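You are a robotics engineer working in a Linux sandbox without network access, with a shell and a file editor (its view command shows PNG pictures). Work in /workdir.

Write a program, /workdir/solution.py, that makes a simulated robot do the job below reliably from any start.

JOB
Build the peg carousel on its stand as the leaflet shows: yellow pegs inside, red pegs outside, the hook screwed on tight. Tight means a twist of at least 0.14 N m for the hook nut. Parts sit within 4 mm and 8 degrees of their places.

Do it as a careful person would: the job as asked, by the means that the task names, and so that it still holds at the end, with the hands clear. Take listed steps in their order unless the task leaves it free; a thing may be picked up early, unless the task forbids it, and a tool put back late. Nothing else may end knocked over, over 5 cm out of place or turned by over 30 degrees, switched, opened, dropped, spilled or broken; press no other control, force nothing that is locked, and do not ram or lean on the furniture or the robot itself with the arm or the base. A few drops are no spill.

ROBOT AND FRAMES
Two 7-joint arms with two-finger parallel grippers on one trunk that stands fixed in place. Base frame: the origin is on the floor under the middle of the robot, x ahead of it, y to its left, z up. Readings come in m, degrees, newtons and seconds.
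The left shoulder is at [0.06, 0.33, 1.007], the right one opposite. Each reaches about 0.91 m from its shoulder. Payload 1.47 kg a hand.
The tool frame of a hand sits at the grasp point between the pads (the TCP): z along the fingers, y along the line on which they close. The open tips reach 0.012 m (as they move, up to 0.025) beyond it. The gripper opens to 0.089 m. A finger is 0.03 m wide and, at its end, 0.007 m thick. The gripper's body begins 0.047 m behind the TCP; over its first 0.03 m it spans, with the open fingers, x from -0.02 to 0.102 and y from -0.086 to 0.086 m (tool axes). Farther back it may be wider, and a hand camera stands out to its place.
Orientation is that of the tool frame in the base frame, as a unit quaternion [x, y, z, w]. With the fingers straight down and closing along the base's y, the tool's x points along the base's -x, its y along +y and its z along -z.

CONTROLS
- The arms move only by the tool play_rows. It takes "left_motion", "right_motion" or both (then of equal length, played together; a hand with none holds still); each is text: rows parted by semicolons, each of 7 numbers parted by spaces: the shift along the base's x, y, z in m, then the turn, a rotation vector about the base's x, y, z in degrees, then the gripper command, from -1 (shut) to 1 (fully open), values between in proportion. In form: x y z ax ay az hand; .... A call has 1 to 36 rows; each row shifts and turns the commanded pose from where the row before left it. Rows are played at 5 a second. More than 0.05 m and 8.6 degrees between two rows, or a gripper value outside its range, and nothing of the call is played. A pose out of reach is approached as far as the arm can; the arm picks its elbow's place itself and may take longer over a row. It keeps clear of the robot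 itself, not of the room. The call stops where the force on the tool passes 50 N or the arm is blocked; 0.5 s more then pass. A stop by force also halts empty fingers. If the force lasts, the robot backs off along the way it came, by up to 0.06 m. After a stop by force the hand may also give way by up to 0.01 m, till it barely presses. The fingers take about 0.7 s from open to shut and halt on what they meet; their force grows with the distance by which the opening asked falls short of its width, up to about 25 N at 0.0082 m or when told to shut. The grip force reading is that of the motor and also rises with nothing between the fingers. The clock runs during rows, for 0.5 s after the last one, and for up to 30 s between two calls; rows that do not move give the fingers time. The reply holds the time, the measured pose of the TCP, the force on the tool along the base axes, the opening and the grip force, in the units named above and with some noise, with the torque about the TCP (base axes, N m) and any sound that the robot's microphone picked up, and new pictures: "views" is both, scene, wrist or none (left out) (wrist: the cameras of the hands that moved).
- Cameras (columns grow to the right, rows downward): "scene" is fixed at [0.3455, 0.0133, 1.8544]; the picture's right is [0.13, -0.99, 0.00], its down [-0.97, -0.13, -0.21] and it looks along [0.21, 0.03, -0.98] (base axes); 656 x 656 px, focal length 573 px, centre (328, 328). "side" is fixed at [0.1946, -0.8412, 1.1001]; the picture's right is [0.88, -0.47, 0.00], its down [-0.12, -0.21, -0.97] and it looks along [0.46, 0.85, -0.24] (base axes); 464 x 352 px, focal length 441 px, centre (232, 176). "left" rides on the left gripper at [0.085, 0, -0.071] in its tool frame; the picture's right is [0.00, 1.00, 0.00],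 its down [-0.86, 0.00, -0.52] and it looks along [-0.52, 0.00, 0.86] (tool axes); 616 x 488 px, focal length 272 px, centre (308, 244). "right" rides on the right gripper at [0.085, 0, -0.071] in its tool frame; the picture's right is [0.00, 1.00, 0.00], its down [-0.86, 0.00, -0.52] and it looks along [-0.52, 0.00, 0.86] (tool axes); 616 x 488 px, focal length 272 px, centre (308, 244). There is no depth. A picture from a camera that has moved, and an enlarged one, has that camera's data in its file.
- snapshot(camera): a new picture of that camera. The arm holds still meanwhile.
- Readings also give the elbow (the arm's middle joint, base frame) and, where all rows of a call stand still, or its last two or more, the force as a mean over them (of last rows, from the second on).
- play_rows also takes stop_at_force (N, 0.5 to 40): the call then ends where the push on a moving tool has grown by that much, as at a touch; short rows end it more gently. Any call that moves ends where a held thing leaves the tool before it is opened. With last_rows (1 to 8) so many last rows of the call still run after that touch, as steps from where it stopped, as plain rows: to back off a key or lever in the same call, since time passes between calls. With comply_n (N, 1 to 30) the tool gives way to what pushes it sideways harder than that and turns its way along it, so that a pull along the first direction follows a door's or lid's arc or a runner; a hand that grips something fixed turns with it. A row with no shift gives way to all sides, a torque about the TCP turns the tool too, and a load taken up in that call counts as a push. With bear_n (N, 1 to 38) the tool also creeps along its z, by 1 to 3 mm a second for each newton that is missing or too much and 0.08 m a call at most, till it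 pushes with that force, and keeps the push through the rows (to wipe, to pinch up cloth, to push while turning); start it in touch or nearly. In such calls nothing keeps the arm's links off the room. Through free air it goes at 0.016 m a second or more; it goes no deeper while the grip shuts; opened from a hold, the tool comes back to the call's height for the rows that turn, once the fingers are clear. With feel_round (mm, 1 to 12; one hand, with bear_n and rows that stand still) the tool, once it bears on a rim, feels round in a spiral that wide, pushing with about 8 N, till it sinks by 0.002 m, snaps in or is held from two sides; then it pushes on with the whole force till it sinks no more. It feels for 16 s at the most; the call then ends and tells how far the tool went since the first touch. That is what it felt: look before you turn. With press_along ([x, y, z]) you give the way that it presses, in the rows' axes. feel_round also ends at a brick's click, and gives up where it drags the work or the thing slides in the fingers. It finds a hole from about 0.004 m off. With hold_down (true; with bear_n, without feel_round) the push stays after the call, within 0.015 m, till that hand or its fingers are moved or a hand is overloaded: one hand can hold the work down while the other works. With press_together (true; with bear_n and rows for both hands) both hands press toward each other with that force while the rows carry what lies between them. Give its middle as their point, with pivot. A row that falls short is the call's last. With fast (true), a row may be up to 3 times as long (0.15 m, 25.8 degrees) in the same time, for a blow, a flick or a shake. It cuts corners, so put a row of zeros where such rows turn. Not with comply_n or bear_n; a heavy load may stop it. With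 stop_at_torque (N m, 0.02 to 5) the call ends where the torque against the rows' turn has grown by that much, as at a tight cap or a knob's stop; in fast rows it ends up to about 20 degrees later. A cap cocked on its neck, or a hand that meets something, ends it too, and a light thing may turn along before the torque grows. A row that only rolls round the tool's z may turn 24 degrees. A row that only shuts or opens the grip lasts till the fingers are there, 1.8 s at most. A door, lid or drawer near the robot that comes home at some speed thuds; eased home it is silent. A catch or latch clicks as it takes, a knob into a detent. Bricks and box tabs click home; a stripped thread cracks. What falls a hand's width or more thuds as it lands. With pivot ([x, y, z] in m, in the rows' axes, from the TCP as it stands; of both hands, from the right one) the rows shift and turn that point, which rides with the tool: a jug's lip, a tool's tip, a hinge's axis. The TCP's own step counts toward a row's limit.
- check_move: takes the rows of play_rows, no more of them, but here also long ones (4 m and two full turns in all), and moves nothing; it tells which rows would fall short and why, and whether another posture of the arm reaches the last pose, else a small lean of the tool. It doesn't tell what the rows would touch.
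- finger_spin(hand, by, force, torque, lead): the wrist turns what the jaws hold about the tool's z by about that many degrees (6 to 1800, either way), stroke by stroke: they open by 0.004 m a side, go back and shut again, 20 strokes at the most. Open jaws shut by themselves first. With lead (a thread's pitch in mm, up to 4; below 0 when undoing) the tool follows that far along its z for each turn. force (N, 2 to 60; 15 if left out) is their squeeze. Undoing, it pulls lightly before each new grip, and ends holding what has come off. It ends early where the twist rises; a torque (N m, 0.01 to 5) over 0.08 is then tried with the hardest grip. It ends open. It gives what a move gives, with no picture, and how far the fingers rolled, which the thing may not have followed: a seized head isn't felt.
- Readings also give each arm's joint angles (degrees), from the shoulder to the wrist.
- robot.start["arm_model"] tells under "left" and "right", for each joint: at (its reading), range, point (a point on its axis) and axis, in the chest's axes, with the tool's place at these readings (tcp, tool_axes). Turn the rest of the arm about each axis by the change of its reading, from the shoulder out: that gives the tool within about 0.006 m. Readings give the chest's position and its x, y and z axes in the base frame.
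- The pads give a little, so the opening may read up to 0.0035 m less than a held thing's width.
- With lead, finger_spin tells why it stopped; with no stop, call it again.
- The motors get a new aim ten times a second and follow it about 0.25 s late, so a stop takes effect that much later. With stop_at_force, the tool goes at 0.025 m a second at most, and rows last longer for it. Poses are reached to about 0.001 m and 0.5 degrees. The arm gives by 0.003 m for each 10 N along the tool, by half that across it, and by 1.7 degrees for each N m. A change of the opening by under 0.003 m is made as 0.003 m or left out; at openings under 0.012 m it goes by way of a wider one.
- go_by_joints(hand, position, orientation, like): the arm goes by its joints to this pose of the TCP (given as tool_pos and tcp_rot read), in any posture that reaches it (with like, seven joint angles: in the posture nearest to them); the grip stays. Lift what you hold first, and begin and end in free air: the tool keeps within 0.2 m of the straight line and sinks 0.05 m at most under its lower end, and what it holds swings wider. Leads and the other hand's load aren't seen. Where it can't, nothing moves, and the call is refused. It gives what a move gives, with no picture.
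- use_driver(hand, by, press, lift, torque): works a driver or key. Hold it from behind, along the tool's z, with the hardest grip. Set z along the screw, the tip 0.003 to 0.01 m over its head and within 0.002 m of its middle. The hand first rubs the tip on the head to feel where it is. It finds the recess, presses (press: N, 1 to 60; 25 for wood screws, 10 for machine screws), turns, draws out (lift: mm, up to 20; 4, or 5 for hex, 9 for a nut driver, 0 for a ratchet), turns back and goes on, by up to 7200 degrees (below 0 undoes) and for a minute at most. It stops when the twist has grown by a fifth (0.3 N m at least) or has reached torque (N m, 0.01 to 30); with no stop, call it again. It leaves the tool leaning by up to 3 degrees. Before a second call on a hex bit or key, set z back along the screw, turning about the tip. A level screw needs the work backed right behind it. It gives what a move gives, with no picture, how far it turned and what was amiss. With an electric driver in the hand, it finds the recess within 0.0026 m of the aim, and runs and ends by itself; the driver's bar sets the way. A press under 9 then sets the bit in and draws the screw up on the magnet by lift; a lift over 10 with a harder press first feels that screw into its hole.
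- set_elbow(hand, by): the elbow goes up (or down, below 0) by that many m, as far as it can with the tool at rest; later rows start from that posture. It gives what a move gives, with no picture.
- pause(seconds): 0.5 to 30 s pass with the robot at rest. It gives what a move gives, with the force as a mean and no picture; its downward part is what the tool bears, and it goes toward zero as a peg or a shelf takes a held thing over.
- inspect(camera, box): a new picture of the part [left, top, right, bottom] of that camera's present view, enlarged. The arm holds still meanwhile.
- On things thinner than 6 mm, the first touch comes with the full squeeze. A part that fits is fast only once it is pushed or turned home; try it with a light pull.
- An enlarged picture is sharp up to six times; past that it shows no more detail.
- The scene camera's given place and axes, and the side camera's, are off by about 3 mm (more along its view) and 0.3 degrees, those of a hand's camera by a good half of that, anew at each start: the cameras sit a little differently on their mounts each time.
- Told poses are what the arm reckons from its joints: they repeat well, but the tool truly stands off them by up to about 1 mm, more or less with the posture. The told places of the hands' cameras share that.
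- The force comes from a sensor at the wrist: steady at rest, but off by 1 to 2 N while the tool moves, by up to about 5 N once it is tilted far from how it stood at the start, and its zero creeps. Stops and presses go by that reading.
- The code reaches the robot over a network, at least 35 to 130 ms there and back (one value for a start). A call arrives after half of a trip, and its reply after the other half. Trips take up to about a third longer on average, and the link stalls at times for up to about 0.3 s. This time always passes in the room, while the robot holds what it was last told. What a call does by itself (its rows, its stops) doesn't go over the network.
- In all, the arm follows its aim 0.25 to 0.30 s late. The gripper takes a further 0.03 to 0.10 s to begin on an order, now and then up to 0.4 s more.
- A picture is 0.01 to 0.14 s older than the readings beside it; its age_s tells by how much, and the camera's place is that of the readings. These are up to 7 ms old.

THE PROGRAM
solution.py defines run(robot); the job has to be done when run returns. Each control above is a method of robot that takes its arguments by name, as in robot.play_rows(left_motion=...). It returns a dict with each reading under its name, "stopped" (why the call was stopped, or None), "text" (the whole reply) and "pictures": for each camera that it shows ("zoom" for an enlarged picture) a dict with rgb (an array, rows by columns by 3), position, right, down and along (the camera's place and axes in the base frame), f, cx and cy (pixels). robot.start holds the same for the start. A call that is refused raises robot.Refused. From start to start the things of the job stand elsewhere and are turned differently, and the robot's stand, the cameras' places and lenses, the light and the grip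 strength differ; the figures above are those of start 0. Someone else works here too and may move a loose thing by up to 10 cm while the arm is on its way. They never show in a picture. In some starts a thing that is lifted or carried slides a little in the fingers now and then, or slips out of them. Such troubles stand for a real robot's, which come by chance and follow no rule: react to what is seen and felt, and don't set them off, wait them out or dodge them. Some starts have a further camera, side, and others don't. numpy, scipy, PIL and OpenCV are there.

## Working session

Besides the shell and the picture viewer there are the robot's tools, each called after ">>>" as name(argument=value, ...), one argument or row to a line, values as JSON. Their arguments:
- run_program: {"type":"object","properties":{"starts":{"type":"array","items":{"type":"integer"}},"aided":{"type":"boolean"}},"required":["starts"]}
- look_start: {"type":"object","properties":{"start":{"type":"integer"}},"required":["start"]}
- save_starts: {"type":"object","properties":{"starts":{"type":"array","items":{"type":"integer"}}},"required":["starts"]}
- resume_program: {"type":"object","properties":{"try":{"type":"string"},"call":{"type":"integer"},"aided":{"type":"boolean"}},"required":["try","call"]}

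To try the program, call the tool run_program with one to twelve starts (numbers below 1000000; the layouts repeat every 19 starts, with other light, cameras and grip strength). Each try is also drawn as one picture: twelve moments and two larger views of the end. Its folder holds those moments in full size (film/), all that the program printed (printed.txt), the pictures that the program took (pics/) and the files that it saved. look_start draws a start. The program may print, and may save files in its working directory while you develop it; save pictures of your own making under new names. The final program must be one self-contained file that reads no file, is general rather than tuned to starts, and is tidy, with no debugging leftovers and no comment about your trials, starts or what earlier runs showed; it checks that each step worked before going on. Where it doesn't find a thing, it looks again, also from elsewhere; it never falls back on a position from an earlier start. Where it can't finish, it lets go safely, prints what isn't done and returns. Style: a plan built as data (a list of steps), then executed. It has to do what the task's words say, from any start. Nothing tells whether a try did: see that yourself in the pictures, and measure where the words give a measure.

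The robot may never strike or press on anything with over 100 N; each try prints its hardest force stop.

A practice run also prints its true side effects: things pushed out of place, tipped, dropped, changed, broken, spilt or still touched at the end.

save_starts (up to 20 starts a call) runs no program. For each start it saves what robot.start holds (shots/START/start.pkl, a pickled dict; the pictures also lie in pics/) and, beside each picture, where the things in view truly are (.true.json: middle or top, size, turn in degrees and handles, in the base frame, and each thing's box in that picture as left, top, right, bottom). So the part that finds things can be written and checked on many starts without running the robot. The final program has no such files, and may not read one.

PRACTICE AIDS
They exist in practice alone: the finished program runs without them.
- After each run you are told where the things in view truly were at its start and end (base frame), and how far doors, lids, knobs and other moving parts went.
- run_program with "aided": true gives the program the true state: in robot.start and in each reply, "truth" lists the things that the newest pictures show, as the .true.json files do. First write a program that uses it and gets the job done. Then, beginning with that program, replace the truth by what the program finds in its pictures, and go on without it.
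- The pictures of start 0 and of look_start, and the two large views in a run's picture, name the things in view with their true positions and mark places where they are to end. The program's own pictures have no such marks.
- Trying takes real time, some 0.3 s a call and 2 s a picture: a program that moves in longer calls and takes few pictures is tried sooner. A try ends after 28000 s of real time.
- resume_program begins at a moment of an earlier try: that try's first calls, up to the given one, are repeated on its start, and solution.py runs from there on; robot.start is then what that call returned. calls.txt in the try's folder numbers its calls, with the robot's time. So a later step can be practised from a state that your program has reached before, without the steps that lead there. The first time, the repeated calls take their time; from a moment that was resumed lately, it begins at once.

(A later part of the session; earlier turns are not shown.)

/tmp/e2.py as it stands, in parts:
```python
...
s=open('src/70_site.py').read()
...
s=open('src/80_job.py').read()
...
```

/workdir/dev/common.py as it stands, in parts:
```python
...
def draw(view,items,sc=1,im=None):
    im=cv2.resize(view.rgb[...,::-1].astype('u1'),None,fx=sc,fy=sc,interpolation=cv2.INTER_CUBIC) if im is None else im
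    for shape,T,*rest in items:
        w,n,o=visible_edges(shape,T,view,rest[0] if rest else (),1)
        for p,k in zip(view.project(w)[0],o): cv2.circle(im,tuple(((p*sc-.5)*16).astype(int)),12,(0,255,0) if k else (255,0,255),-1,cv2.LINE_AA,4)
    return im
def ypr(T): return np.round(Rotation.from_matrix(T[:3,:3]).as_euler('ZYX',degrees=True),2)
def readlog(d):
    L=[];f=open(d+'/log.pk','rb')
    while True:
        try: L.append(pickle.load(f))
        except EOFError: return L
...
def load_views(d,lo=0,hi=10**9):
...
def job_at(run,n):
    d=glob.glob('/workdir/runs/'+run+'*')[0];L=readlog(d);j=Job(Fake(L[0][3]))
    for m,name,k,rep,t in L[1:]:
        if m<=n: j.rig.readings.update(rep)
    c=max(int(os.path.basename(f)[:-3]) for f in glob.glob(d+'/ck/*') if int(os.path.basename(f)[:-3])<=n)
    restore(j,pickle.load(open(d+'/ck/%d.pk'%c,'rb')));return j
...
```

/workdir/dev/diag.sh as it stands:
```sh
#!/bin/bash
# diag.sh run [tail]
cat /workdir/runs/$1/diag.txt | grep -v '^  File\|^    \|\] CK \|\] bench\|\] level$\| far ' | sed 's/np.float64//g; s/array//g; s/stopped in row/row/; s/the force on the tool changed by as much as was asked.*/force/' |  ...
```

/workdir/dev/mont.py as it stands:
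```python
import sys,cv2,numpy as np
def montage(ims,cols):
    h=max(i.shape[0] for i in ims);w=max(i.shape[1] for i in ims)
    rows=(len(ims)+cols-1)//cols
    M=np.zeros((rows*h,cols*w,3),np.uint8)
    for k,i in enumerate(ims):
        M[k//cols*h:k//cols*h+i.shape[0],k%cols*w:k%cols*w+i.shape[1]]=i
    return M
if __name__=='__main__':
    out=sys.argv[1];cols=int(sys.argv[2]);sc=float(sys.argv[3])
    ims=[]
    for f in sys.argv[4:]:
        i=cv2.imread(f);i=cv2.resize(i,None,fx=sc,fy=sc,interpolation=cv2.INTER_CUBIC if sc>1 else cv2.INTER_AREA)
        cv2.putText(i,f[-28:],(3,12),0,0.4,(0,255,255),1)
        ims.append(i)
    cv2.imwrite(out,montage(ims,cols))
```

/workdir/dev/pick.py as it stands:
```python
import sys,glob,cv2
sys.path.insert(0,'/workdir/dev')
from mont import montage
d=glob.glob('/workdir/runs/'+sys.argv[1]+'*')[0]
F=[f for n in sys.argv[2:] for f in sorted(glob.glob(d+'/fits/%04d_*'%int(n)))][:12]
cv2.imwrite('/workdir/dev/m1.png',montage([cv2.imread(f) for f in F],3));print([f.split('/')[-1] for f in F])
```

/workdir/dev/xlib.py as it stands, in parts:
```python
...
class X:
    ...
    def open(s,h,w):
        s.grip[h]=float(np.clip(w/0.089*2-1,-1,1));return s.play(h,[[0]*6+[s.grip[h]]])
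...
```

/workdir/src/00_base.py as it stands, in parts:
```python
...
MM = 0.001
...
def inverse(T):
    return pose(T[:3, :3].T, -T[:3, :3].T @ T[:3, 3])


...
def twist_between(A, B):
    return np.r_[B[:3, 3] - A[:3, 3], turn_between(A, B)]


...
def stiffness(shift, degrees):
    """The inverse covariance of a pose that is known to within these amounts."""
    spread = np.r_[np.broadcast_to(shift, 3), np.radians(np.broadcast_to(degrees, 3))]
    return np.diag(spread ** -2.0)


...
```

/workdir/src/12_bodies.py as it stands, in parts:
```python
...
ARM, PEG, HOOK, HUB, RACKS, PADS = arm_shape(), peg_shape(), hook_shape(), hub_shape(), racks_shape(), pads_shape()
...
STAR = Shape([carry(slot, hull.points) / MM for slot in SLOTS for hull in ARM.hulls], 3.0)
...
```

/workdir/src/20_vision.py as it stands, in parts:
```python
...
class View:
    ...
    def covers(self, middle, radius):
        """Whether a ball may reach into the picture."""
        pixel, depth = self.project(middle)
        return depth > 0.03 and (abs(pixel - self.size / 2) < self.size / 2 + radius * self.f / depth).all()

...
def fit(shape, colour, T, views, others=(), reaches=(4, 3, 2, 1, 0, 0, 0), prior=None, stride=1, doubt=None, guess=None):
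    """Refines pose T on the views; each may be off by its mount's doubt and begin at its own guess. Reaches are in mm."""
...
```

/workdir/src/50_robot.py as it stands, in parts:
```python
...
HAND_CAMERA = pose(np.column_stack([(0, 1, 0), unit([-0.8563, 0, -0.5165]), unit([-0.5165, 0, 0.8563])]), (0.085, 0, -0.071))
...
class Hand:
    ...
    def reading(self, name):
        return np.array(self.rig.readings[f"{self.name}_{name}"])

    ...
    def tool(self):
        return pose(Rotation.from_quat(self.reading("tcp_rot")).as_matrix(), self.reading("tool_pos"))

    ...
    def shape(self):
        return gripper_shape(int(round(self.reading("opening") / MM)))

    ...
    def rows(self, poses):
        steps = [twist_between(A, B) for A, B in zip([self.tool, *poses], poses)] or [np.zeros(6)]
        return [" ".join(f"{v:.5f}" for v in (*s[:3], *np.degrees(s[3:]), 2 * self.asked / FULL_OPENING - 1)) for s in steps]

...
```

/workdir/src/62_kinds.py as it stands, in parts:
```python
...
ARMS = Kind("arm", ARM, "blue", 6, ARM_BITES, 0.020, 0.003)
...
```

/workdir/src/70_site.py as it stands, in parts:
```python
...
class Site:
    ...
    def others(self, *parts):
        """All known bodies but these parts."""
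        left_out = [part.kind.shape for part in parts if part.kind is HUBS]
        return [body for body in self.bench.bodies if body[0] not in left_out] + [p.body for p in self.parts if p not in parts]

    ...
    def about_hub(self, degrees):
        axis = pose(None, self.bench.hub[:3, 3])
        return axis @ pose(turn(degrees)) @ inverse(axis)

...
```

View /workdir/dev/m1.png

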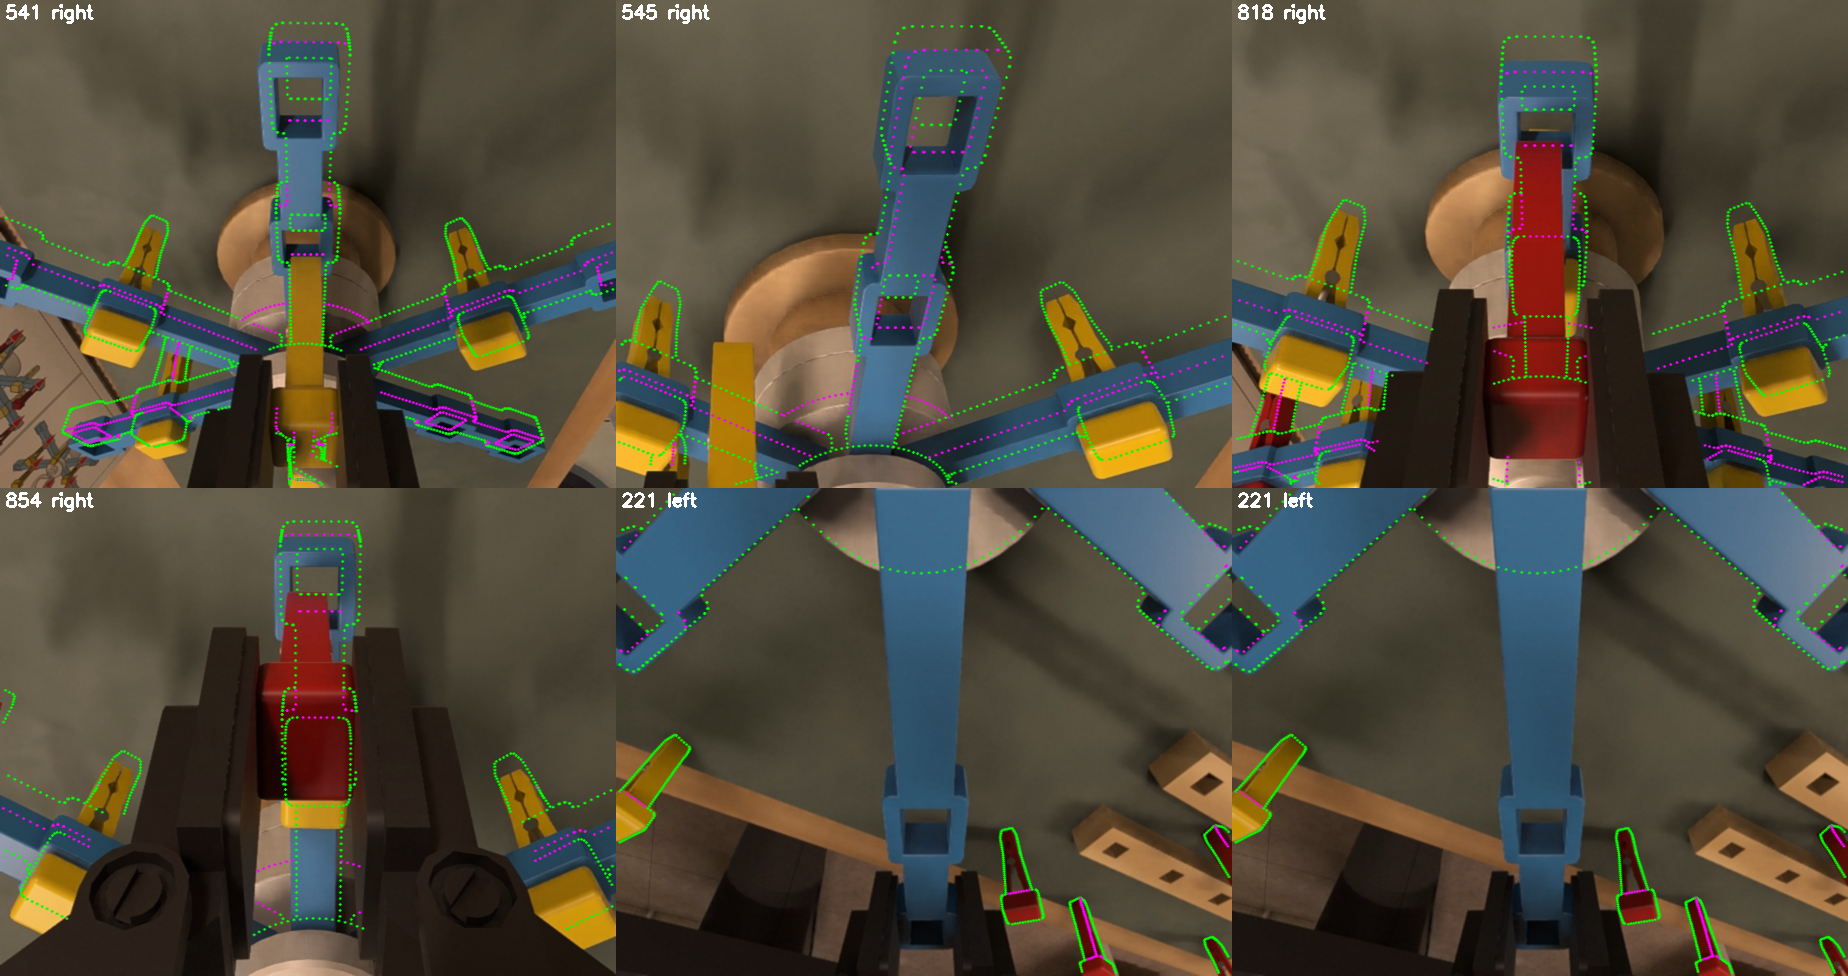

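```bash
cd /workdir && dev/diag.sh 034_start4 | grep "TRUE\|host\|star\|plan" | awk -F'[][ ]' '$2>330' | cut -c1-130 | head -60; cat > dev/t7.py <<'E'
exec(open('dev/common.py').read())
run=sys.argv[1]
rig,V=load_views('runs/'+run)
for n in map(int,sys.argv[2:]):
    j=job_at(run,n);v=[v for v in V if v.n<=n][-1];v.mount=(j.rig.scene if v.cam=='scene' else j.rig.hands[v.cam].camera).mount
    hub=j.hub.part.pose
    f=fit(STAR,'blue',hub,[v],j.others(*(s.part for s in j.arm_seats)),(8,6,5,4,3,2,1,0,0),stiffness(5*MM,2),doubt=.1*MM)
    print(n,v.cam,round(f.score,2),(twist_between(j.bench.hub,f.pose)*[1e3,1e3,1e3,57,57,57]).round(1),'model',(twist_between(j.bench.hub,hub)*[1e3,1e3,1e3,57,57,57]).round(1),j.rig.hands[v.cam].reading('joint angles'))
print([ (twist_between(s.pose,s.part.pose)*[1e3,1e3,1e3,57,57,57]).round(1) for s in j.arm_seats])
E
python dev/t7.py 034_start4 542 546 819 855
```

```text
[331 562]    TRUE ('tilt 0.3 z -1.3 n6', 'gap', [])
[331 562] plan ('hook', ([0.544, 0.4  , 0.775]), ([-16., -67., 102.]), 'l [21, 0, 6] ax2 f1 p195 op12 lean9 c0.4', '->', 0, 'l [0,
[359 627]    host [0.67, 0.69, 0.68, 0.57, 0.64] 40 [-0.3 -0.5 -0.3 -0.   0.   2.4]
[428 798]    star [0.38, 0.78, 0.1, 0.11, 0.11, 0.23, 0.26, 0.34, 0.21] 785 [-1.  -0.3  1.  -0.1  0.1 -6.7]
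[428 798] plan ('yellow peg', ([0.58 , 0.44 , 0.798]), ([-56.,   0.,  -0.]), 'l [0, 0, 6] ax1 f1 p15 op14 lean15 c0.4', '->', -35,
[436 816]    host [0.88] 203 [-0.2  0.   0.8 -0.1 -0.4  0.4]
[443 822]    TRUE True ('tilt 0.0 z -0.0 n6', 'gap', [(18.5)])
[446 826]    host [0.82] 187 [-0.4 -0.2  0.6  0.  -0.5  0.5]
[452 845]    TRUE ('tilt 0.0 z -0.0 n6', 'gap', [(-0.5)])
[452 845] plan ('yellow peg', ([0.509, 0.09 , 0.799]), ([146.,  -0.,  -0.]), 'l [0, 0, 6] ax1 f1 p345 op14 lean15 c0.3', '->', -15
[461 864]    host [0.93] 239 [-0.7 -0.5  0.9 -0.2 -0.8 -0.7]
[468 870]    TRUE True ('tilt 0.0 z -0.0 n6', 'gap', [(19.5), (-0.5)])
[471 874]    host [0.81] 222 [-0.6 -0.2  0.9 -0.2 -1.   0. ]
[477 893]    TRUE ('tilt 0.0 z 0.0 n6', 'gap', [(-0.5), (-0.5)])
[477 893] plan ('yellow peg', ([ 0.743, -0.281,  0.801]), ([-112.,   -0.,    0.]), 'r [0, 0, 6] ax1 f1 p30 op14 lean30 c0.9', '->'
[487 915]    host [0.32, 0.93] 165 [ 0.4  1.5  1.2 -0.4 -1.   2.1]
[494 922]    TRUE True ('tilt 0.0 z 0.0 n6', 'gap', [(17.5), (-0.5), (-0.5)])
[497 925]    host [0.76] 197 [ 0.3  0.4  0.4 -0.4 -0.7 -0.1]
[505 947]    TRUE ('tilt 0.0 z -0.0 n6', 'gap', [(-0.5), (-0.5), (-0.5)])
[505 947] plan ('yellow peg', ([ 0.704, -0.378,  0.801]), ([-47.,   0.,   0.]), 'r [0, 0, 6] ax1 f-1 p30 op14 lean30 c0.9', '->', 
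[514 968]    host [0.49, 0.02, 0.74, 0.08, 0.19] 166 [ 0.5 -2.3  1.1  0.7 -0.4 -1.4]
[523 976]    TRUE True ('tilt 0.3 z -0.2 n6', 'gap', [(-0.2), (-0.5), (-0.5)])
[526 980]    host [0.68, 0.01, 0.75] 190 [ 0.6 -2.   1.3 -0.2 -0.4 -1.1]
[533 998]    TRUE ('tilt 0.0 z -0.0 n6', 'gap', [(-0.5), (-0.5), (-0.5)])
[533 998] plan ('yellow peg', ([ 0.592, -0.386,  0.8  ]), ([-0., -0., -0.]), 'r [0, 0, 6] ax1 f-1 p345 op14 lean15 c0.3', '->', -9
[542 1018]    host [0.06, 0.27, 0.01, 0.04, 0.01] 242 [-0.6  1.4  0.1 -0.1 -0.2  0.8]
[544 1020]    host [0.24, 0.43, 0.04, 0.13, 0.05] 225 [-0.6  2.   1.2 -0.9 -0.2  1. ]
[546 1021]    host [0.42, 0.22, 0.1, 0.06, 0.11] 226 [-1.   0.7  1.4 -0.3 -0.6  0.4]
[548 1023]    host [0.15, 0.37, 0.06, 0.14, 0.03] 242 [-0.   1.7  0.9 -0.7 -0.1  1. ]
[550 1025]    host [0.35, 0.13, 0.07, 0.06, 0.05] 249 [-0.   0.6  0.4 -0.  -0.2  0.3]
[561 1048]    star [0.76, 0.76, 0.76, 0.76, 0.76, 0.76, 0.77, 0.77, 0.72] 720 [-1.   0.1  0.8 -0.1 -0.1  0.7]
[586 1081]    star [0.78, 0.78, 0.77, 0.77, 0.77, 0.77, 0.77, 0.77, 0.79] 721 [-0.9  0.2  0.8 -0.  -0.   0. ]
[586 1081] plan ('yellow peg', ([0.539, 0.179, 0.801]), ([-94.,   0.,  -0.]), 'r [0, 0, 6] ax1 f-1 p345 op14 lean15 c0.3', '->', -
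[595 1102]    host [0.49, 0.07, 0.01, 0.0, 0.01] 234 [-1.2  0.8  1.4 -0.7 -0.5 -0. ]
[597 1104]    host [0.55, 0.15, 0.03, 0.1, 0.03] 245 [-1.3  1.4  1.  -0.5 -0.4 -0.2]
[607 1113]    TRUE True ('tilt 0.0 z -0.0 n6', 'gap', [(-0.5), (-0.5), (16.5), (-0.5)])
[610 1116]    host [0.55, 0.14, 0.06, 0.08, 0.03] 217 [-1.1  1.1  0.8 -0.6 -0.3  0.1]
[617 1134]    TRUE ('tilt 0.0 z 0.0 n6', 'gap', [(-0.5), (-0.5), (-0.5), (-0.5)])
[617 1134] plan ('yellow peg', ([ 0.593, -0.336,  0.8  ]), ([ 10.,  -1., -28.]), 'r [0, 0, 6] ax1 f-1 p345 op14 lean31 c0.8', '->'
[623 1150]    star [0.73, 0.72, 0.74, 0.74, 0.73, 0.74, 0.72, 0.73, 0.74] 698 [-0.6  0.1  1.1  0.  -0.1  0.3]
[664 1206]    star [0.74, 0.75, 0.75, 0.74, 0.74, 0.74, 0.73, 0.75, 0.74] 701 [-0.6  0.   1.2 -0.1 -0.4  0. ]
[664 1206] plan ('yellow peg', ([ 0.595, -0.332,  0.801]), ([11., -0.,  0.]), 'r [0, 0, 6] ax1 f-1 p345 op14 lean15 c0.3', '->', 1
[673 1227]    host [0.3, 0.02, 0.16, 0.01, 0.06] 240 [-1.2 -1.4 -0.3  0.4 -0.4 -0. ]
[675 1228]    host [0.77] 226 [-1.5 -1.3  1.5  0.3 -0.9  0. ]
[685 1238]    TRUE True ('tilt 0.0 z 0.0 n6', 'gap', [(-0.5), (-0.5), (-0.5), (17.5), (-0.5)])
[688 1241]    host [0.46, 0.03, 0.13, 0.04, 0.07] 220 [-0.8 -1.9  0.5  0.5 -0.7  0.3]
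[691 1251]    host [0.9] 199 [-0.7  0.4  0.7  0.4 -0.3  0.5]
[698 1269]    TRUE ('tilt 0.0 z 0.0 n6', 'gap', [(-0.5), (-0.5), (-0.5), (-0.5), (-0.5)])
[698 1269] plan ('red peg', ([ 0.506, -0.194,  0.8  ]), ([76.,  0., -0.]), 'l [0, 0, 6] ax1 f1 p30 op14 lean30 c0.7', '->', -34, '
[707 1291]    host [0.83] 90 [-0.2 -0.3  0.3  0.1 -0.4 -0.3]
[714 1298]    TRUE True ('tilt 0.3 z -0.2 n6', 'gap', [(-0.2), (-0.5), (-0.2), (-0.7), (16.2), (0.0)])
[717 1301]    host [0.79] 170 [-0.2 -0.3  0.8 -0.  -0.4  0.5]
[725 1322]    TRUE ('tilt 0.3 z -0.2 n6', 'gap', [(-0.2), (-0.5), (-0.2), (-0.7), (0.2), (0.0)])
[725 1322] plan ('red peg', ([ 0.54 , -0.1  ,  0.799]), ([-42.,  -0.,  -0.]), 'l [0, 0, 6] ax1 f-1 p0 op14 lean0 c0.4', '->', 88, 
[734 1340]    host [0.79] 172 [ 0.6 -0.8  0.6  0.3 -0.3 -1.3]
[743 1349]    TRUE True ('tilt 0.3 z -0.2 n6', 'gap', [(-0.2), (-0.5), (-0.2), (17.4), (-0.7), (0.2), (0.0)])
[746 1352]    host [0.7, 0.19, 0.16, 0.09, 0.07] 181 [ 0.6 -0.4  0.5  0.1 -0.2  0. ]
[754 1371]    TRUE ('tilt 0.3 z -0.3 n6', 'gap', [(0.2), (-0.5), (-0.3), (0.1), (-0.3), (0.1), (0.0)])
[754 1371] plan ('red peg', ([ 0.737, -0.218,  0.801]), ([74.,  0.,  0.]), 'r [0, 0, 6] ax1 f1 p0 op14 lean0 c0.4', '->', -153, 'r
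[764 1397]    host [0.75, 0.02, 0.76] 176 [ 0.6 -0.9  0.6 -0.5 -1.  -0.6]
542 right 0.7 [ 0.4  0.7  3.5  0.4 -0.1 -3.9] model [ 0.   0.   0.   0.   0.  -4.7] [ 56.   38.9 -46.3  85.8  47.8  65.7  91.7]
546 right 0.87 [ 0.4  1.3  3.9  1.1 -0.1 -3.9] model [ 0.   0.   0.   0.   0.  -4.7] [ 54.5  43.5 -45.2  78.2  49.1  68.   94.9]
819 right 0.65 [ 0.4 -0.   3.4  0.2  0.4 -3.1] model [ 0.   0.   0.   0.   0.  -3.1] [  7.7  27.6  13.   93.   11.8  53.4 105.1]
855 right 0.55 [ 0.8  1.1  4.2  0.7  0.8 -3.2] model [ 0.   0.   0.   0.   0.  -3.4] [ 51.1  44.3 -37.1  70.4  13.3  76.9 111.3]
[array([ 0.8, -0.1,  0. , -0.9,  1.2, -0.9]), array([-0.8, -0.2,  0. , -2.3, -0.6,  0.2]), array([-0.7, -0.2,  0. , -0.4, -1.6, -0. ]), array([-0.3, -1. ,  0. ,  0.8, -2.2,  0.8]), array([-0.4, -0.8,  0. ,  2. , -0.8,  0.2]), array([-0.2, -0.4,  0. ,  2.6,  0.8, -0.2])]
```

```bash
cd /workdir && cat > dev/t7.py <<'E'
exec(open('dev/common.py').read())
run=sys.argv[1]
rig,V=load_views('runs/'+run);L={l[0]:l for l in readlog('runs/'+run)}
j=job_at(run,430)
for v in V:
    if v.n<430 or v.cam=='scene' or L[v.n-1][1]=='inspect': continue
    v.mount=j.rig.hands[v.cam].camera.mount
    hub=j.hub.part.pose
    if np.linalg.norm(v.eye-hub[:3,3])>.25: continue
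    k=job_at(run,v.n) if 0 else j
    f=max((fit(STAR,'blue',j.about_hub(a)@hub,[v],[],(8,6,5,4,3,2,1,0,0),stiffness(5*MM,(.1,.1,3)),doubt=.1*MM) for a in(0,2)),key=lambda f:f.merit)
    r=L[v.n][3]
    if f.expected>200: print(v.n,v.cam[0],round(f.score,2),(twist_between(j.bench.hub,f.pose)*[1e3,1e3,1e3,57,57,57]).round(1)[[0,1,2,5]],np.round(r[v.cam+'_joint angles']).astype(int),'op%.0f'%(r[v.cam+'_opening']*1e3),'zoom%.1f'%v.zoom,ypr(v.told@inverse(HAND_CAMERA)).round()[:2])
E
python dev/t7.py 034_start4 | awk 'NR%2==0' | head -50
```

```text
Traceback (most recent call last):
  File "/workdir/dev/t7.py", line 13, in <module>
    if f.expected>200: print(v.n,v.cam[0],round(f.score,2),(twist_between(j.bench.hub,f.pose)*[1e3,1e3,1e3,57,57,57]).round(1)[[0,1,2,5]],np.round(r[v.cam+'_joint angles']).astype(int),'op%.0f'%(r[v.cam+'_opening']*1e3),'zoom%.1f'%v.zoom,ypr(v.told@inverse(HAND_CAMERA)).round()[:2])
                                                                                                                                                   ~^^^^^^^^^^^^^^^^^^^^^^^
KeyError: 'left_joint angles'
```

```bash
cd /workdir && sed -i 's/    r=L\[v.n\]\[3\]/    r=L[v.n-1][3]/' dev/t7.py && python dev/t7.py 034_start4 2>&1 | awk 'NR%2==0' | head -50; python - <<'E'
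exec(open('/workdir/dev/common.py').read())
L=readlog('/workdir/runs/034_start4');print(L[541][1],L[541][2],L[541][3].keys(),{k:v for k,v in L[541][3]['pictures']['zoom'].items() if k!='rgb'});print(L[540][3]['text'])
E
```

```text
437 l 0.62 [-0.2 -0.6  1.  -4. ] [  9  60  41  49 -40  68   6] op16 zoom1.6 [-35. -13.]
441 l 0.7 [-0.3 -0.7  0.9 -3.9] [  8  61  40  53 -40  63   7] op16 zoom1.3 [-34. -13.]
462 l 0.63 [-0.7 -0.6  0.7 -3.7] [ -7  48  63  84 -61  75 -89] op16 zoom1.5 [-154.   17.]
466 l 0.63 [-0.9 -0.8  0.5 -3.6] [ -6  50  60  86 -63  72 -86] op16 zoom1.3 [-154.   17.]
488 r 0.58 [ 0.5  1.3  3.1 -3.6] [ 40  51 -15  64  13  38  -2] op16 zoom1.5 [ 27. -29.]
492 r 0.6 [ 0.6  1.6  3.3 -3.6] [ 40  53 -14  67  14  32  -3] op16 zoom1.3 [ 28. -30.]
517 r 0.61 [ 0.6  1.   2.4 -3.7] [ 31  56  -5  49  32  62 -69] op16 zoom1.5 [ 86. -28.]
521 r 0.56 [ 1.   1.3  2.5 -3.9] [ 31  57  -4  53  32  57 -72] op16 zoom1.3 [ 86. -28.]
543 r 0.51 [ 0.6  0.4  3.7 -4.1] [ 56  39 -46  86  48  66  92] op16 zoom2.6 [-94.  17.]
547 r 0.56 [ 0.6  0.8  3.3 -4. ] [ 54  44 -45  78  49  68  95] op16 zoom2.0 [-94.  17.]
594 r 0.56 [ 0.5  0.1  3.  -3.9] [ -6  45  40  75 -14  59 123] op16 zoom2.0 [-94.  17.]
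601 r 0.62 [ 0.7  0.4  2.8 -3.9] [ -5  44  38  76 -13  58 122] op16 zoom1.5 [-94.  17.]
605 r 0.61 [ 0.7  0.4  2.3 -3.9] [ -4  46  37  79 -14  53 122] op16 zoom1.3 [-94.  17.]
674 r 0.51 [ 0.5  1.1  3.5 -3.9] [ 35  63  27  35 -40  83 -95] op16 zoom2.6 [146.  17.]
681 r 0.55 [ 0.9  1.1  3.3 -3.7] [ 24  50  32  62 -42  73 -88] op16 zoom1.4 [146.  16.]
710 l 0.61 [-0.1 -1.3  0.2 -3.4] [  1  67  54  55 -58  50  13] op16 zoom1.6 [-35. -28.]
733 l 0.5 [-0.2 -0.7  0.4 -3.5] [-24  58  70  72 -52  81 -54] op16 zoom1.6 [-93.  -2.]
739 l 0.52 [-0.2 -0.7  0.2 -3.5] [-22  60  68  69 -52  83 -56] op16 zoom1.2 [-94.  -2.]
745 l 0.41 [-0.1 -0.5  1.4 -3.5] [-20  57  69  64 -50  88 -57] op30 zoom2.1 [-94.  -2.]
765 r 0.56 [ 0.7  0.6  2.4 -3.5] [  8  28  29  93 -14  60  15] op16 zoom1.1 [26. -2.]
769 r 0.51 [ 0.4  0.7  2.4 -3.4] [  9  31  28  95 -15  56  15] op16 zoom1.1 [26. -1.]
792 l 0.45 [-0.5 -0.   1.2 -4. ] [ 39  54 -29  60   0  50  52] op16 zoom1.7 [ 27. -29.]
824 r 0.4 [ 0.8  0.3  2.9 -3.4] [  9  32  14  87   9  55 109] op16 zoom2.9 [-93.  17.]
887 r 0.45 [ 1.5  0.2  2.4 -4. ] [-23  53  62  80 -33  63 -51] op16 zoom1.8 [ 87. -17.]
891 r 0.39 [ 1.5  0.2  2.2 -4. ] [-22  54  60  78 -33  64 -51] op16 zoom1.1 [ 87. -16.]
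897 r 0.4 [ 1.3 -0.3  3.  -4. ] [-21  52  63  74 -32  70 -51] op30 zoom2.5 [ 87. -16.]
915 r 0.39 [ 0.3  0.9  3.5 -2.9] [ 25  47  34  66 -42  75  95] op16 zoom1.2 [-33. -16.]
919 r 0.39 [ 0.1  0.6  2.9 -3.1] [ 25  48  33  70 -42  70  96] op16 zoom1.1 [-32. -16.]
inspect {'camera': 'right', 'box': [149, 91, 467, 343]} dict_keys(['stopped', 'text', '1.94 times; it has an f, cx and cy of its own', 'pictures']) {'position': array([ 0.6647, -0.1424,  0.949 ]), 'right': array([-0.9973,  0.0719, -0.0123]), 'down': array([0.0387, 0.6642, 0.7465]), 'along': array([ 0.0617,  0.7441, -0.6652]), 'f': 525.9, 'cx': 308.0, 'cy': 296.3, 'age_s': 0.039}
t: 1018.0
left_tool_pos: [0.3302, 0.5122, 1.0075]
left_tcp_rot: [1.0, -0.001, 0.001, -0.001]
left_contact_force: [-0.7, -0.8, 0.3]
left_torque: [0.15, -0.12, 0.0]
left_opening: 0.0
left_grasp_force: 22.7
left_joint angles: [-25.6, -30.1, -6.9, 138.0, -3.7, 71.8, -30.6]
left_elbow: [-0.0351, 0.2919, 1.287]
right_tool_pos: [0.6721, -0.0409, 0.9071]
right_tcp_rot: [-0.674, 0.723, 0.097, 0.113]
right_contact_force: [-0.3, 0.4, 0.4]
right_torque: [-0.09, 0.02, -0.06]
right_opening: 0.016
right_grasp_force: 28.3
right_joint angles: [48.5, 46.5, -44.3, 73.4, 50.1, 70.3, 92.2]
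right_elbow: [0.245, -0.176, 1.181]
right joints allow a turn about the tool's z of: [80.0, -280.0]
chest position: [-0.0001, -0.0001, 1.0071]
chest axes: [[1.0, 0.0, 0.0], [0.0, 1.0, 0.0], [0.0, 0.0, 1.0]]
```

```bash
cd /workdir && python dev/pick.py 034_start3 153 219 222 227 304 310 571 && python - <<'E'
exec(open('/workdir/dev/common.py').read())
L=readlog('/workdir/runs/034_start3')
for n in (153,154,155,156,222,223,224,225,571,572,573,574):
    r=L[n][3];h='left' if n<500 else 'right'
    if L[n][1]=='play_rows': print(n,r[h+'_tool_pos'],r[h+'_contact_force'],r[h+'_torque'],r[h+'_opening'],len(L[n][2][h+'_motion'].split(';')))
E
```

```text
Traceback (most recent call last):
  File "/workdir/dev/pick.py", line 6, in <module>
    cv2.imwrite('/workdir/dev/m1.png',montage([cv2.imread(f) for f in F],3));print([f.split('/')[-1] for f in F])
                                      ~~~~~~~^^^^^^^^^^^^^^^^^^^^^^^^^^^^^^
  File "/workdir/dev/mont.py", line 3, in montage
    h=max(i.shape[0] for i in ims);w=max(i.shape[1] for i in ims)
ValueError: max() iterable argument is empty
```

View /workdir/dev/m1.png

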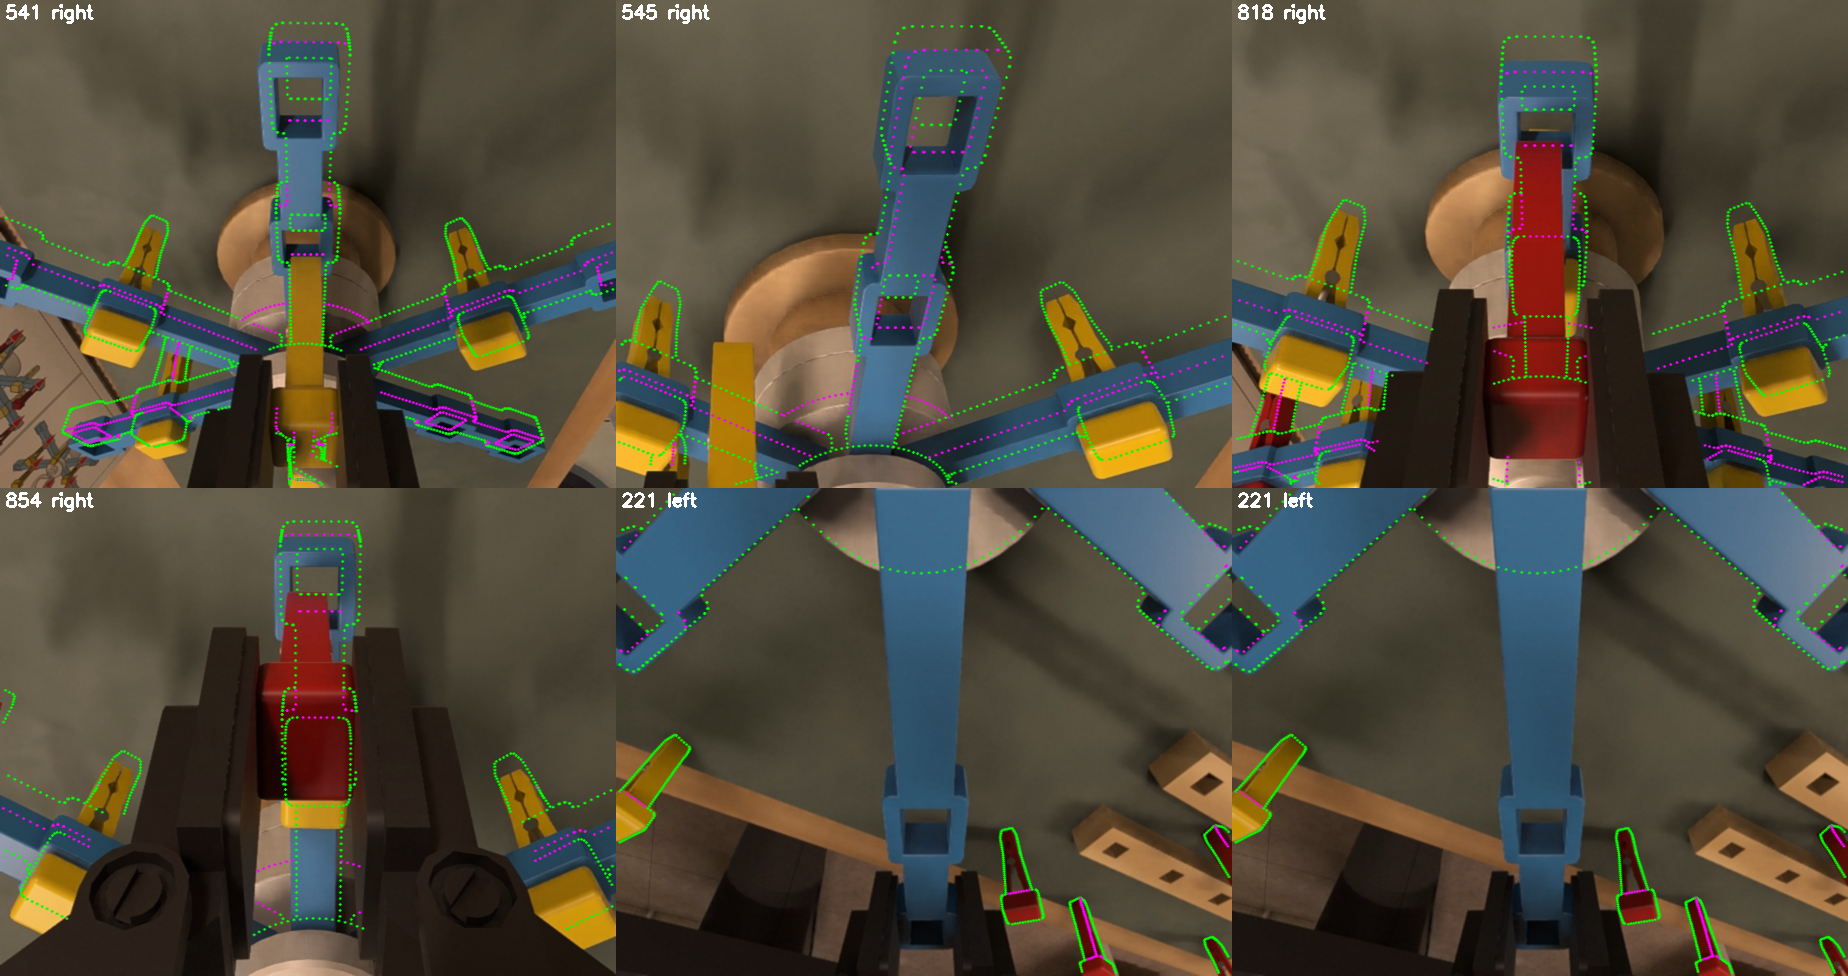

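```bash
cd /workdir && sed -i "s/%int(n)))\]\[:12\]/%(int(n)-1)))][:12]/" dev/pick.py && python dev/pick.py 034_start3 153 219 222 227 304 571 && python - <<'E'
exec(open('/workdir/dev/common.py').read())
L=readlog('/workdir/runs/034_start3')
for n in (151,153,154,155,221,222,223,224,569,571,572,573):
    r=L[n][3];h='left' if n<500 else 'right'
    if L[n][1]=='play_rows': print(n,r[h+'_tool_pos'],r[h+'_contact_force'],r[h+'_torque'],r[h+'_opening'],len(L[n][2][h+'_motion'].split(';')))
E
```

```text
['0152_refit_13.jpg', '0218_hand_20.jpg', '0221_line_21.jpg', '0226_check_22.jpg', '0303_hand_32.jpg', '0570_refit_70.jpg']
151 [0.4576, 0.2141, 0.8686] [0.0, -0.2, 0.3] [0.03, -0.01, -0.01] 0.0239 16
153 [0.4574, 0.2157, 0.8109] [0.8, 1.7, 5.0] [-0.07, -0.03, 0.0] 0.0245 5
154 [0.4561, 0.2159, 0.8053] [0.0, -0.1, 0.3] [0.02, -0.01, 0.0] 0.0239 4
155 [0.458, 0.2141, 0.8689] [0.1, -0.2, 0.2] [0.02, 0.01, -0.01] 0.0239 6
221 [0.6163, 0.0197, 0.8715] [-0.1, -0.3, 0.4] [0.02, 0.01, -0.01] 0.0121 4
222 [0.6166, 0.0189, 0.8581] [0.3, -0.3, 4.5] [0.09, 0.1, 0.0] 0.0121 14
223 [0.6157, 0.0195, 0.8581] [0.8, -1.0, 2.7] [0.06, 0.03, 0.0] 0.0121 8
224 [0.6154, 0.0196, 0.858] [-0.1, -0.4, 0.5] [0.04, 0.0, -0.01] 0.0239 1
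569 [0.4749, 0.0329, 0.893] [0.6, -0.3, -0.2] [0.02, 0.08, -0.01] 0.0229 23
571 [0.4669, 0.0217, 0.8389] [0.1, -0.3, 5.3] [-0.07, -0.03, 0.0] 0.0229 5
572 [0.4669, 0.0205, 0.8351] [1.7, -0.2, 3.2] [-0.06, 0.04, 0.0] 0.0232 4
573 [0.4733, 0.0329, 0.8921] [0.3, -0.4, -0.1] [0.03, 0.03, -0.01] 0.0229 5
```

View /workdir/dev/m1.png

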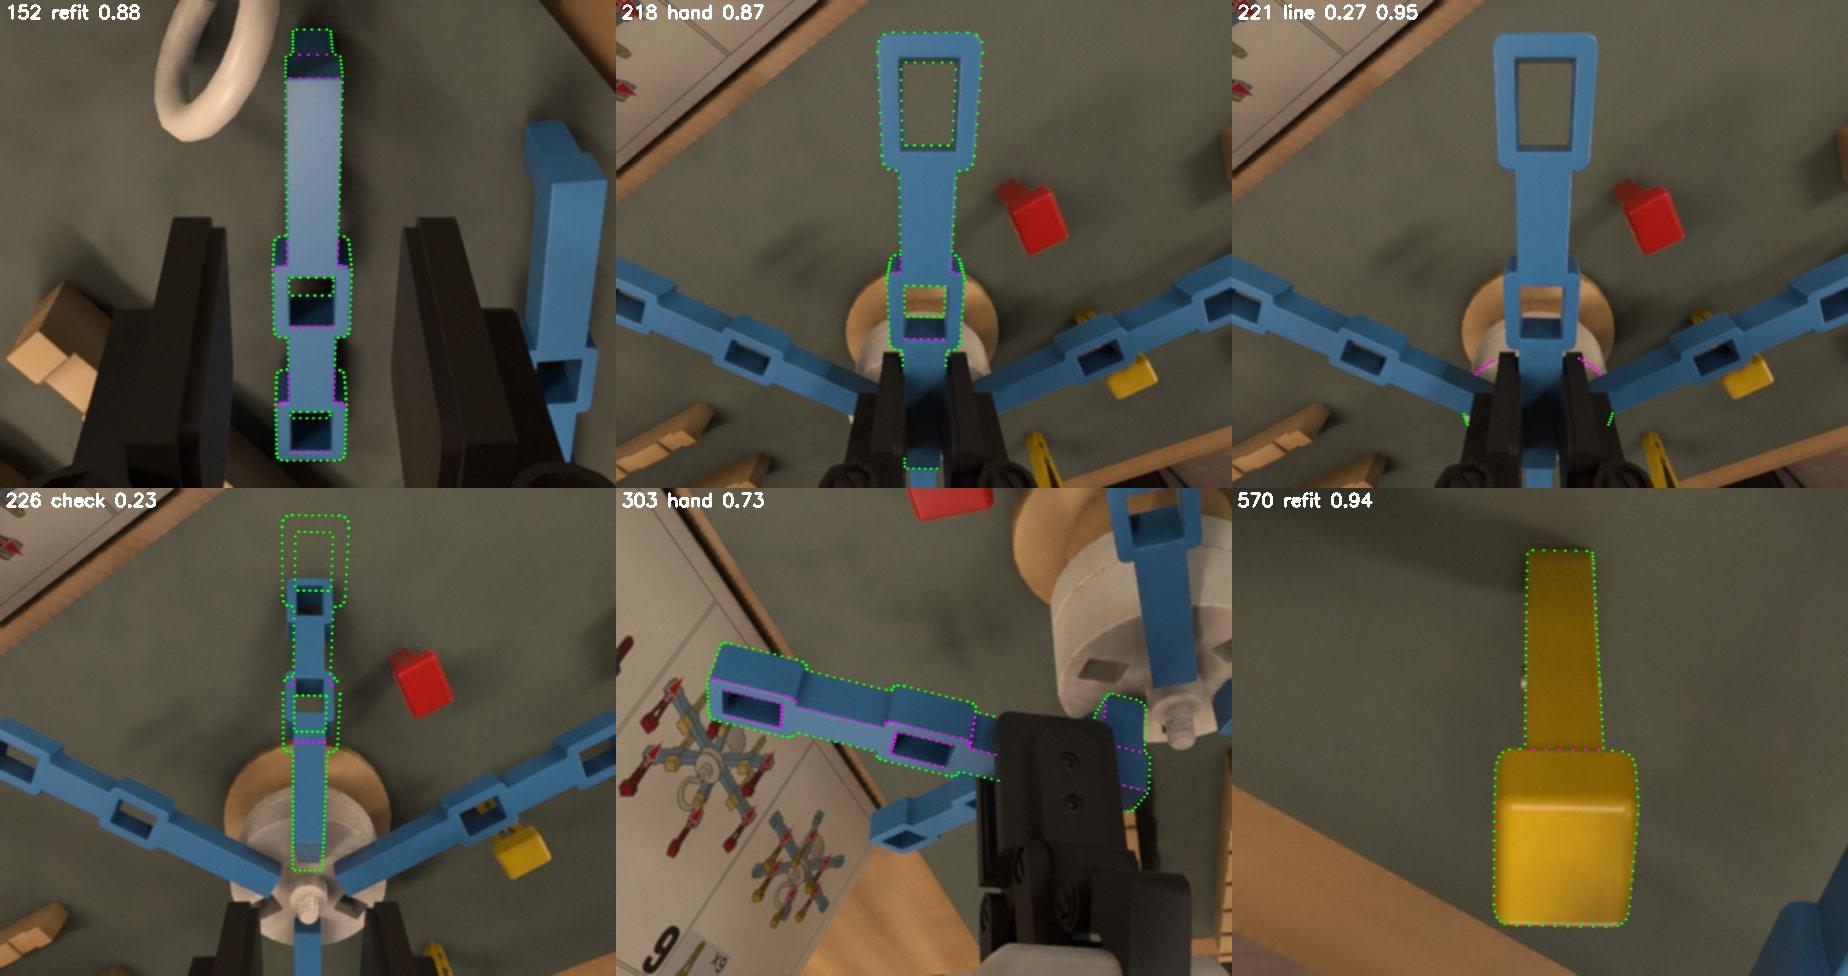

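```bash
cd /workdir && cat > dev/t8.py <<'E'
exec(open('dev/common.py').read())
run='034_start3'
rig,V=load_views('runs/'+run,0,320);ims=[]
def at(n):
    j=job_at(run,n);v=[v for v in V if v.n==n][-1];v.mount=j.rig.hands[v.cam].camera.mount;return j,v
j,v=at(152);ims.append(draw(v,[(*p.body,j.others(p)) for p in j.parts if v.covers(p.middle,p.kind.shape.radius)]))
for n in (218,296):
    j,v=at(n);tool=v.told@inverse(HAND_CAMERA)
    g=[g for g in ARMS.grips if g.family==((12,0,6),Y,-1,0) and g.offset==(0,9)][0]
    f=fit(ARM,'blue',tool@g.pose,[v],(),(10,8,6,4,3,2,1,0,0,0),stiffness(5*MM,5),doubt=.1*MM)
    I=f.sightings[0].information;print(f.score,(inverse(tool)@f.pose)[:3,3]*1e3,np.sqrt(np.diag(np.linalg.inv(I)))*[1e3,1e3,1e3,57,57,57])
    im=draw(v,[(ARM,f.pose)],3);ims.append(im[976:,616:1232]);ims.append(im[:488,616:1232])
cv2.imwrite('dev/m1.png',montage(ims,3))
E
python dev/t8.py
```

```text
0.8987854251012146 [-19.8429   0.2553  24.9765] [0.1101 0.1626 0.4521 0.5495 0.4437 0.1048]
0.9149797570850202 [-20.9602  -0.0102  24.1701] [0.1052 0.1526 0.4762 0.5411 0.4391 0.0998]
```

View /workdir/dev/m1.png

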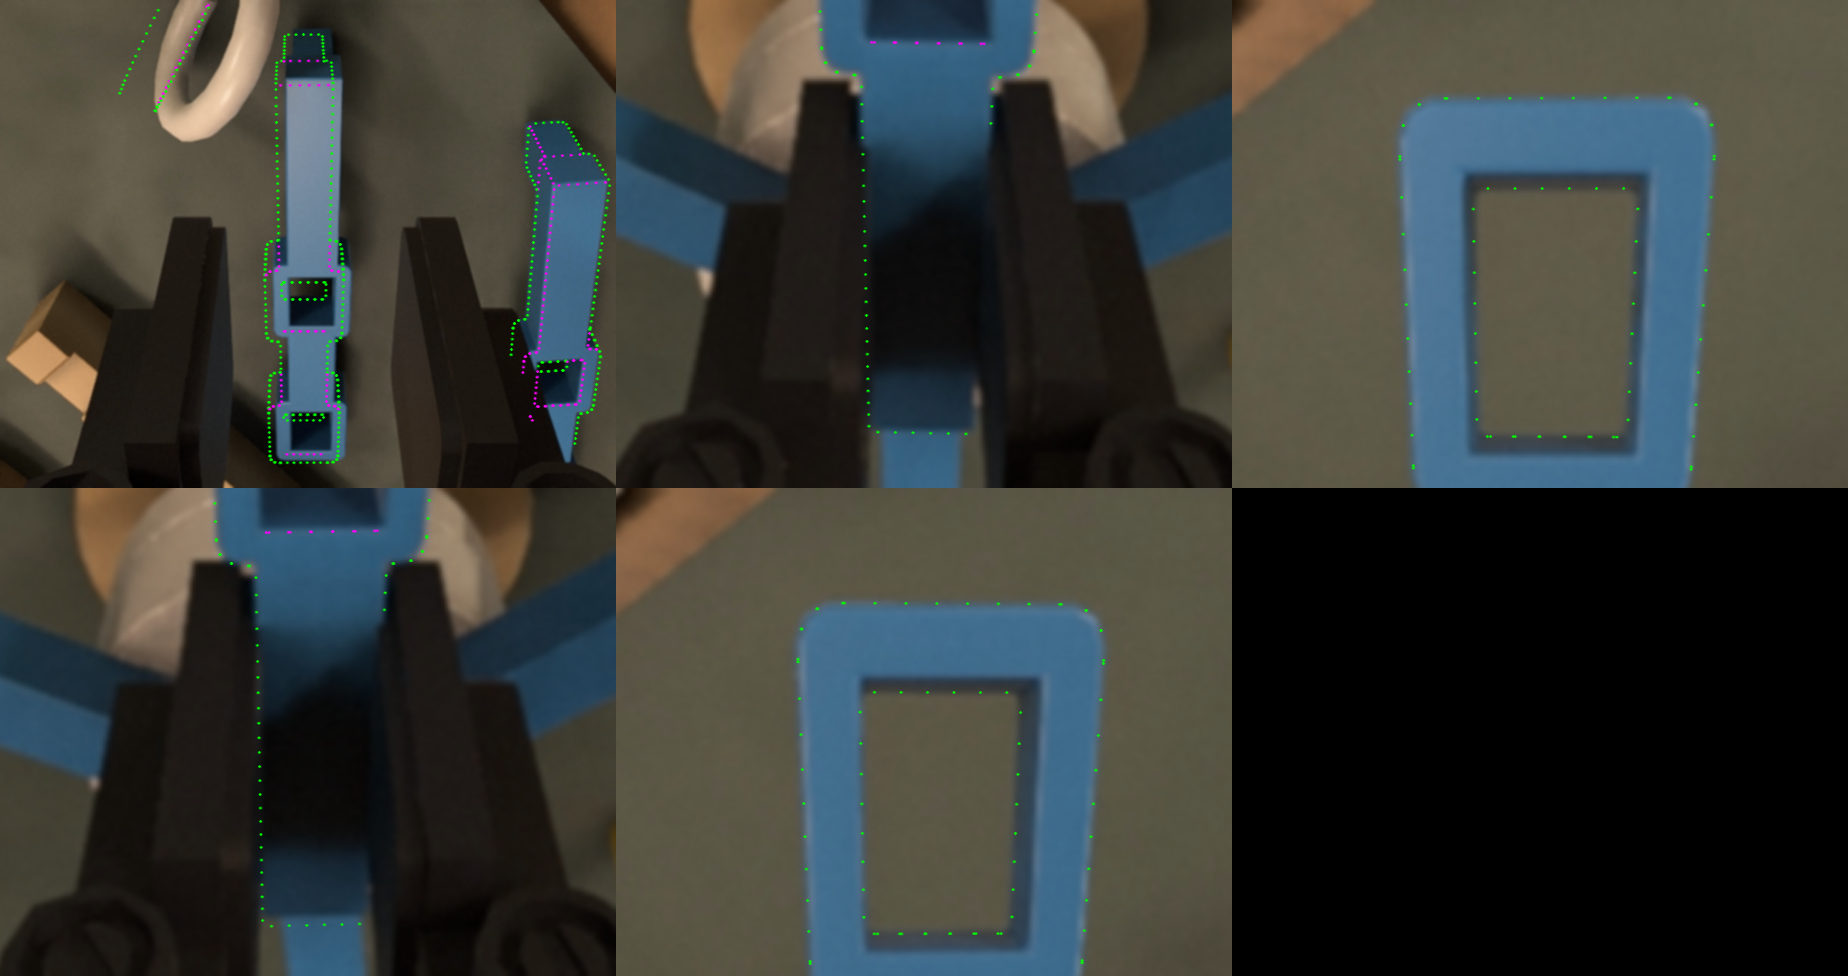

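```bash
cd /workdir && cat > dev/t9.py <<'E'
exec(open('dev/common.py').read())
for run in sys.argv[1:]:
    L=readlog('runs/'+run);R=dict(L[0][3]);out=[];last=None
    for n,name,k,rep,t in L[1:]:
        if name=='play_rows' and k.get('stop_at_force')==3.5:
            h='left' if 'left_motion' in k else 'right';rows=np.array([[float(x) for x in r.split()] for r in k[h+'_motion'].split(';')])
            d=np.array(rep[h+'_tool_pos'])-R[h+'_tool_pos'];e=(d-rows[:,:3].sum(0))[:2]*1e3
            out.append(('|' if last is None or n-last>3 else '')+'%.1f'%np.linalg.norm(e)+'s'*bool(rep['stopped']));last=n
        R.update(rep)
    print(run,' '.join(out))
E
python dev/t9.py 034_start1 034_start3 034_start4 034_start5 031_start0
```

```text
034_start1 |0.6 |0.4 |0.5 |0.4 |0.1 |0.5 |0.5 |0.7 |0.5
034_start3 |0.8 |0.2s |0.3s |0.3 |0.7s |0.4 |0.7s |0.6s |0.3s |0.5 |0.4s |0.4 |0.6 0.5 |0.4 1.0 |0.5 0.4 |0.5 0.5 |0.2 0.5 |0.3 0.4 |0.8 0.7 |0.1 0.7 |0.7 0.5 |0.3 0.4 |0.6 0.7 |0.3 0.3
034_start4 |0.7s |0.3 |0.6 |0.6 |0.2 |0.4 |0.5s |0.8s |0.6 |0.1 |0.4 |0.5s |0.4 |0.7s |0.1s |0.6 |0.2 0.4 |0.3 0.6 |0.5 0.5 |0.1 0.4 |0.4s |0.6 0.4 |0.9 0.5 |0.1 0.4 |1.0 0.6 |0.4 0.6 |0.4 0.3 |0.1s |1.1 |0.2 0.1 |0.3 0.4
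034_start5 |0.3 |0.5s |0.4 |0.3s |0.6s |0.4 |0.7s |0.6 |0.3 |0.9s |0.5 |0.8 |0.7 |0.2 |0.3
031_start0 |0.2 |0.6 |0.2 0.1 |0.5 0.3 |0.4 0.2 |0.3 0.4 |0.1 1.0s |0.6 0.7 |1.0 0.5 |0.4 0.4 |0.5 0.6 |0.7 0.3 |0.4 |0.5 |0.1 |1.0 |0.4 0.3 |0.5 0.2 |0.3 0.3
```

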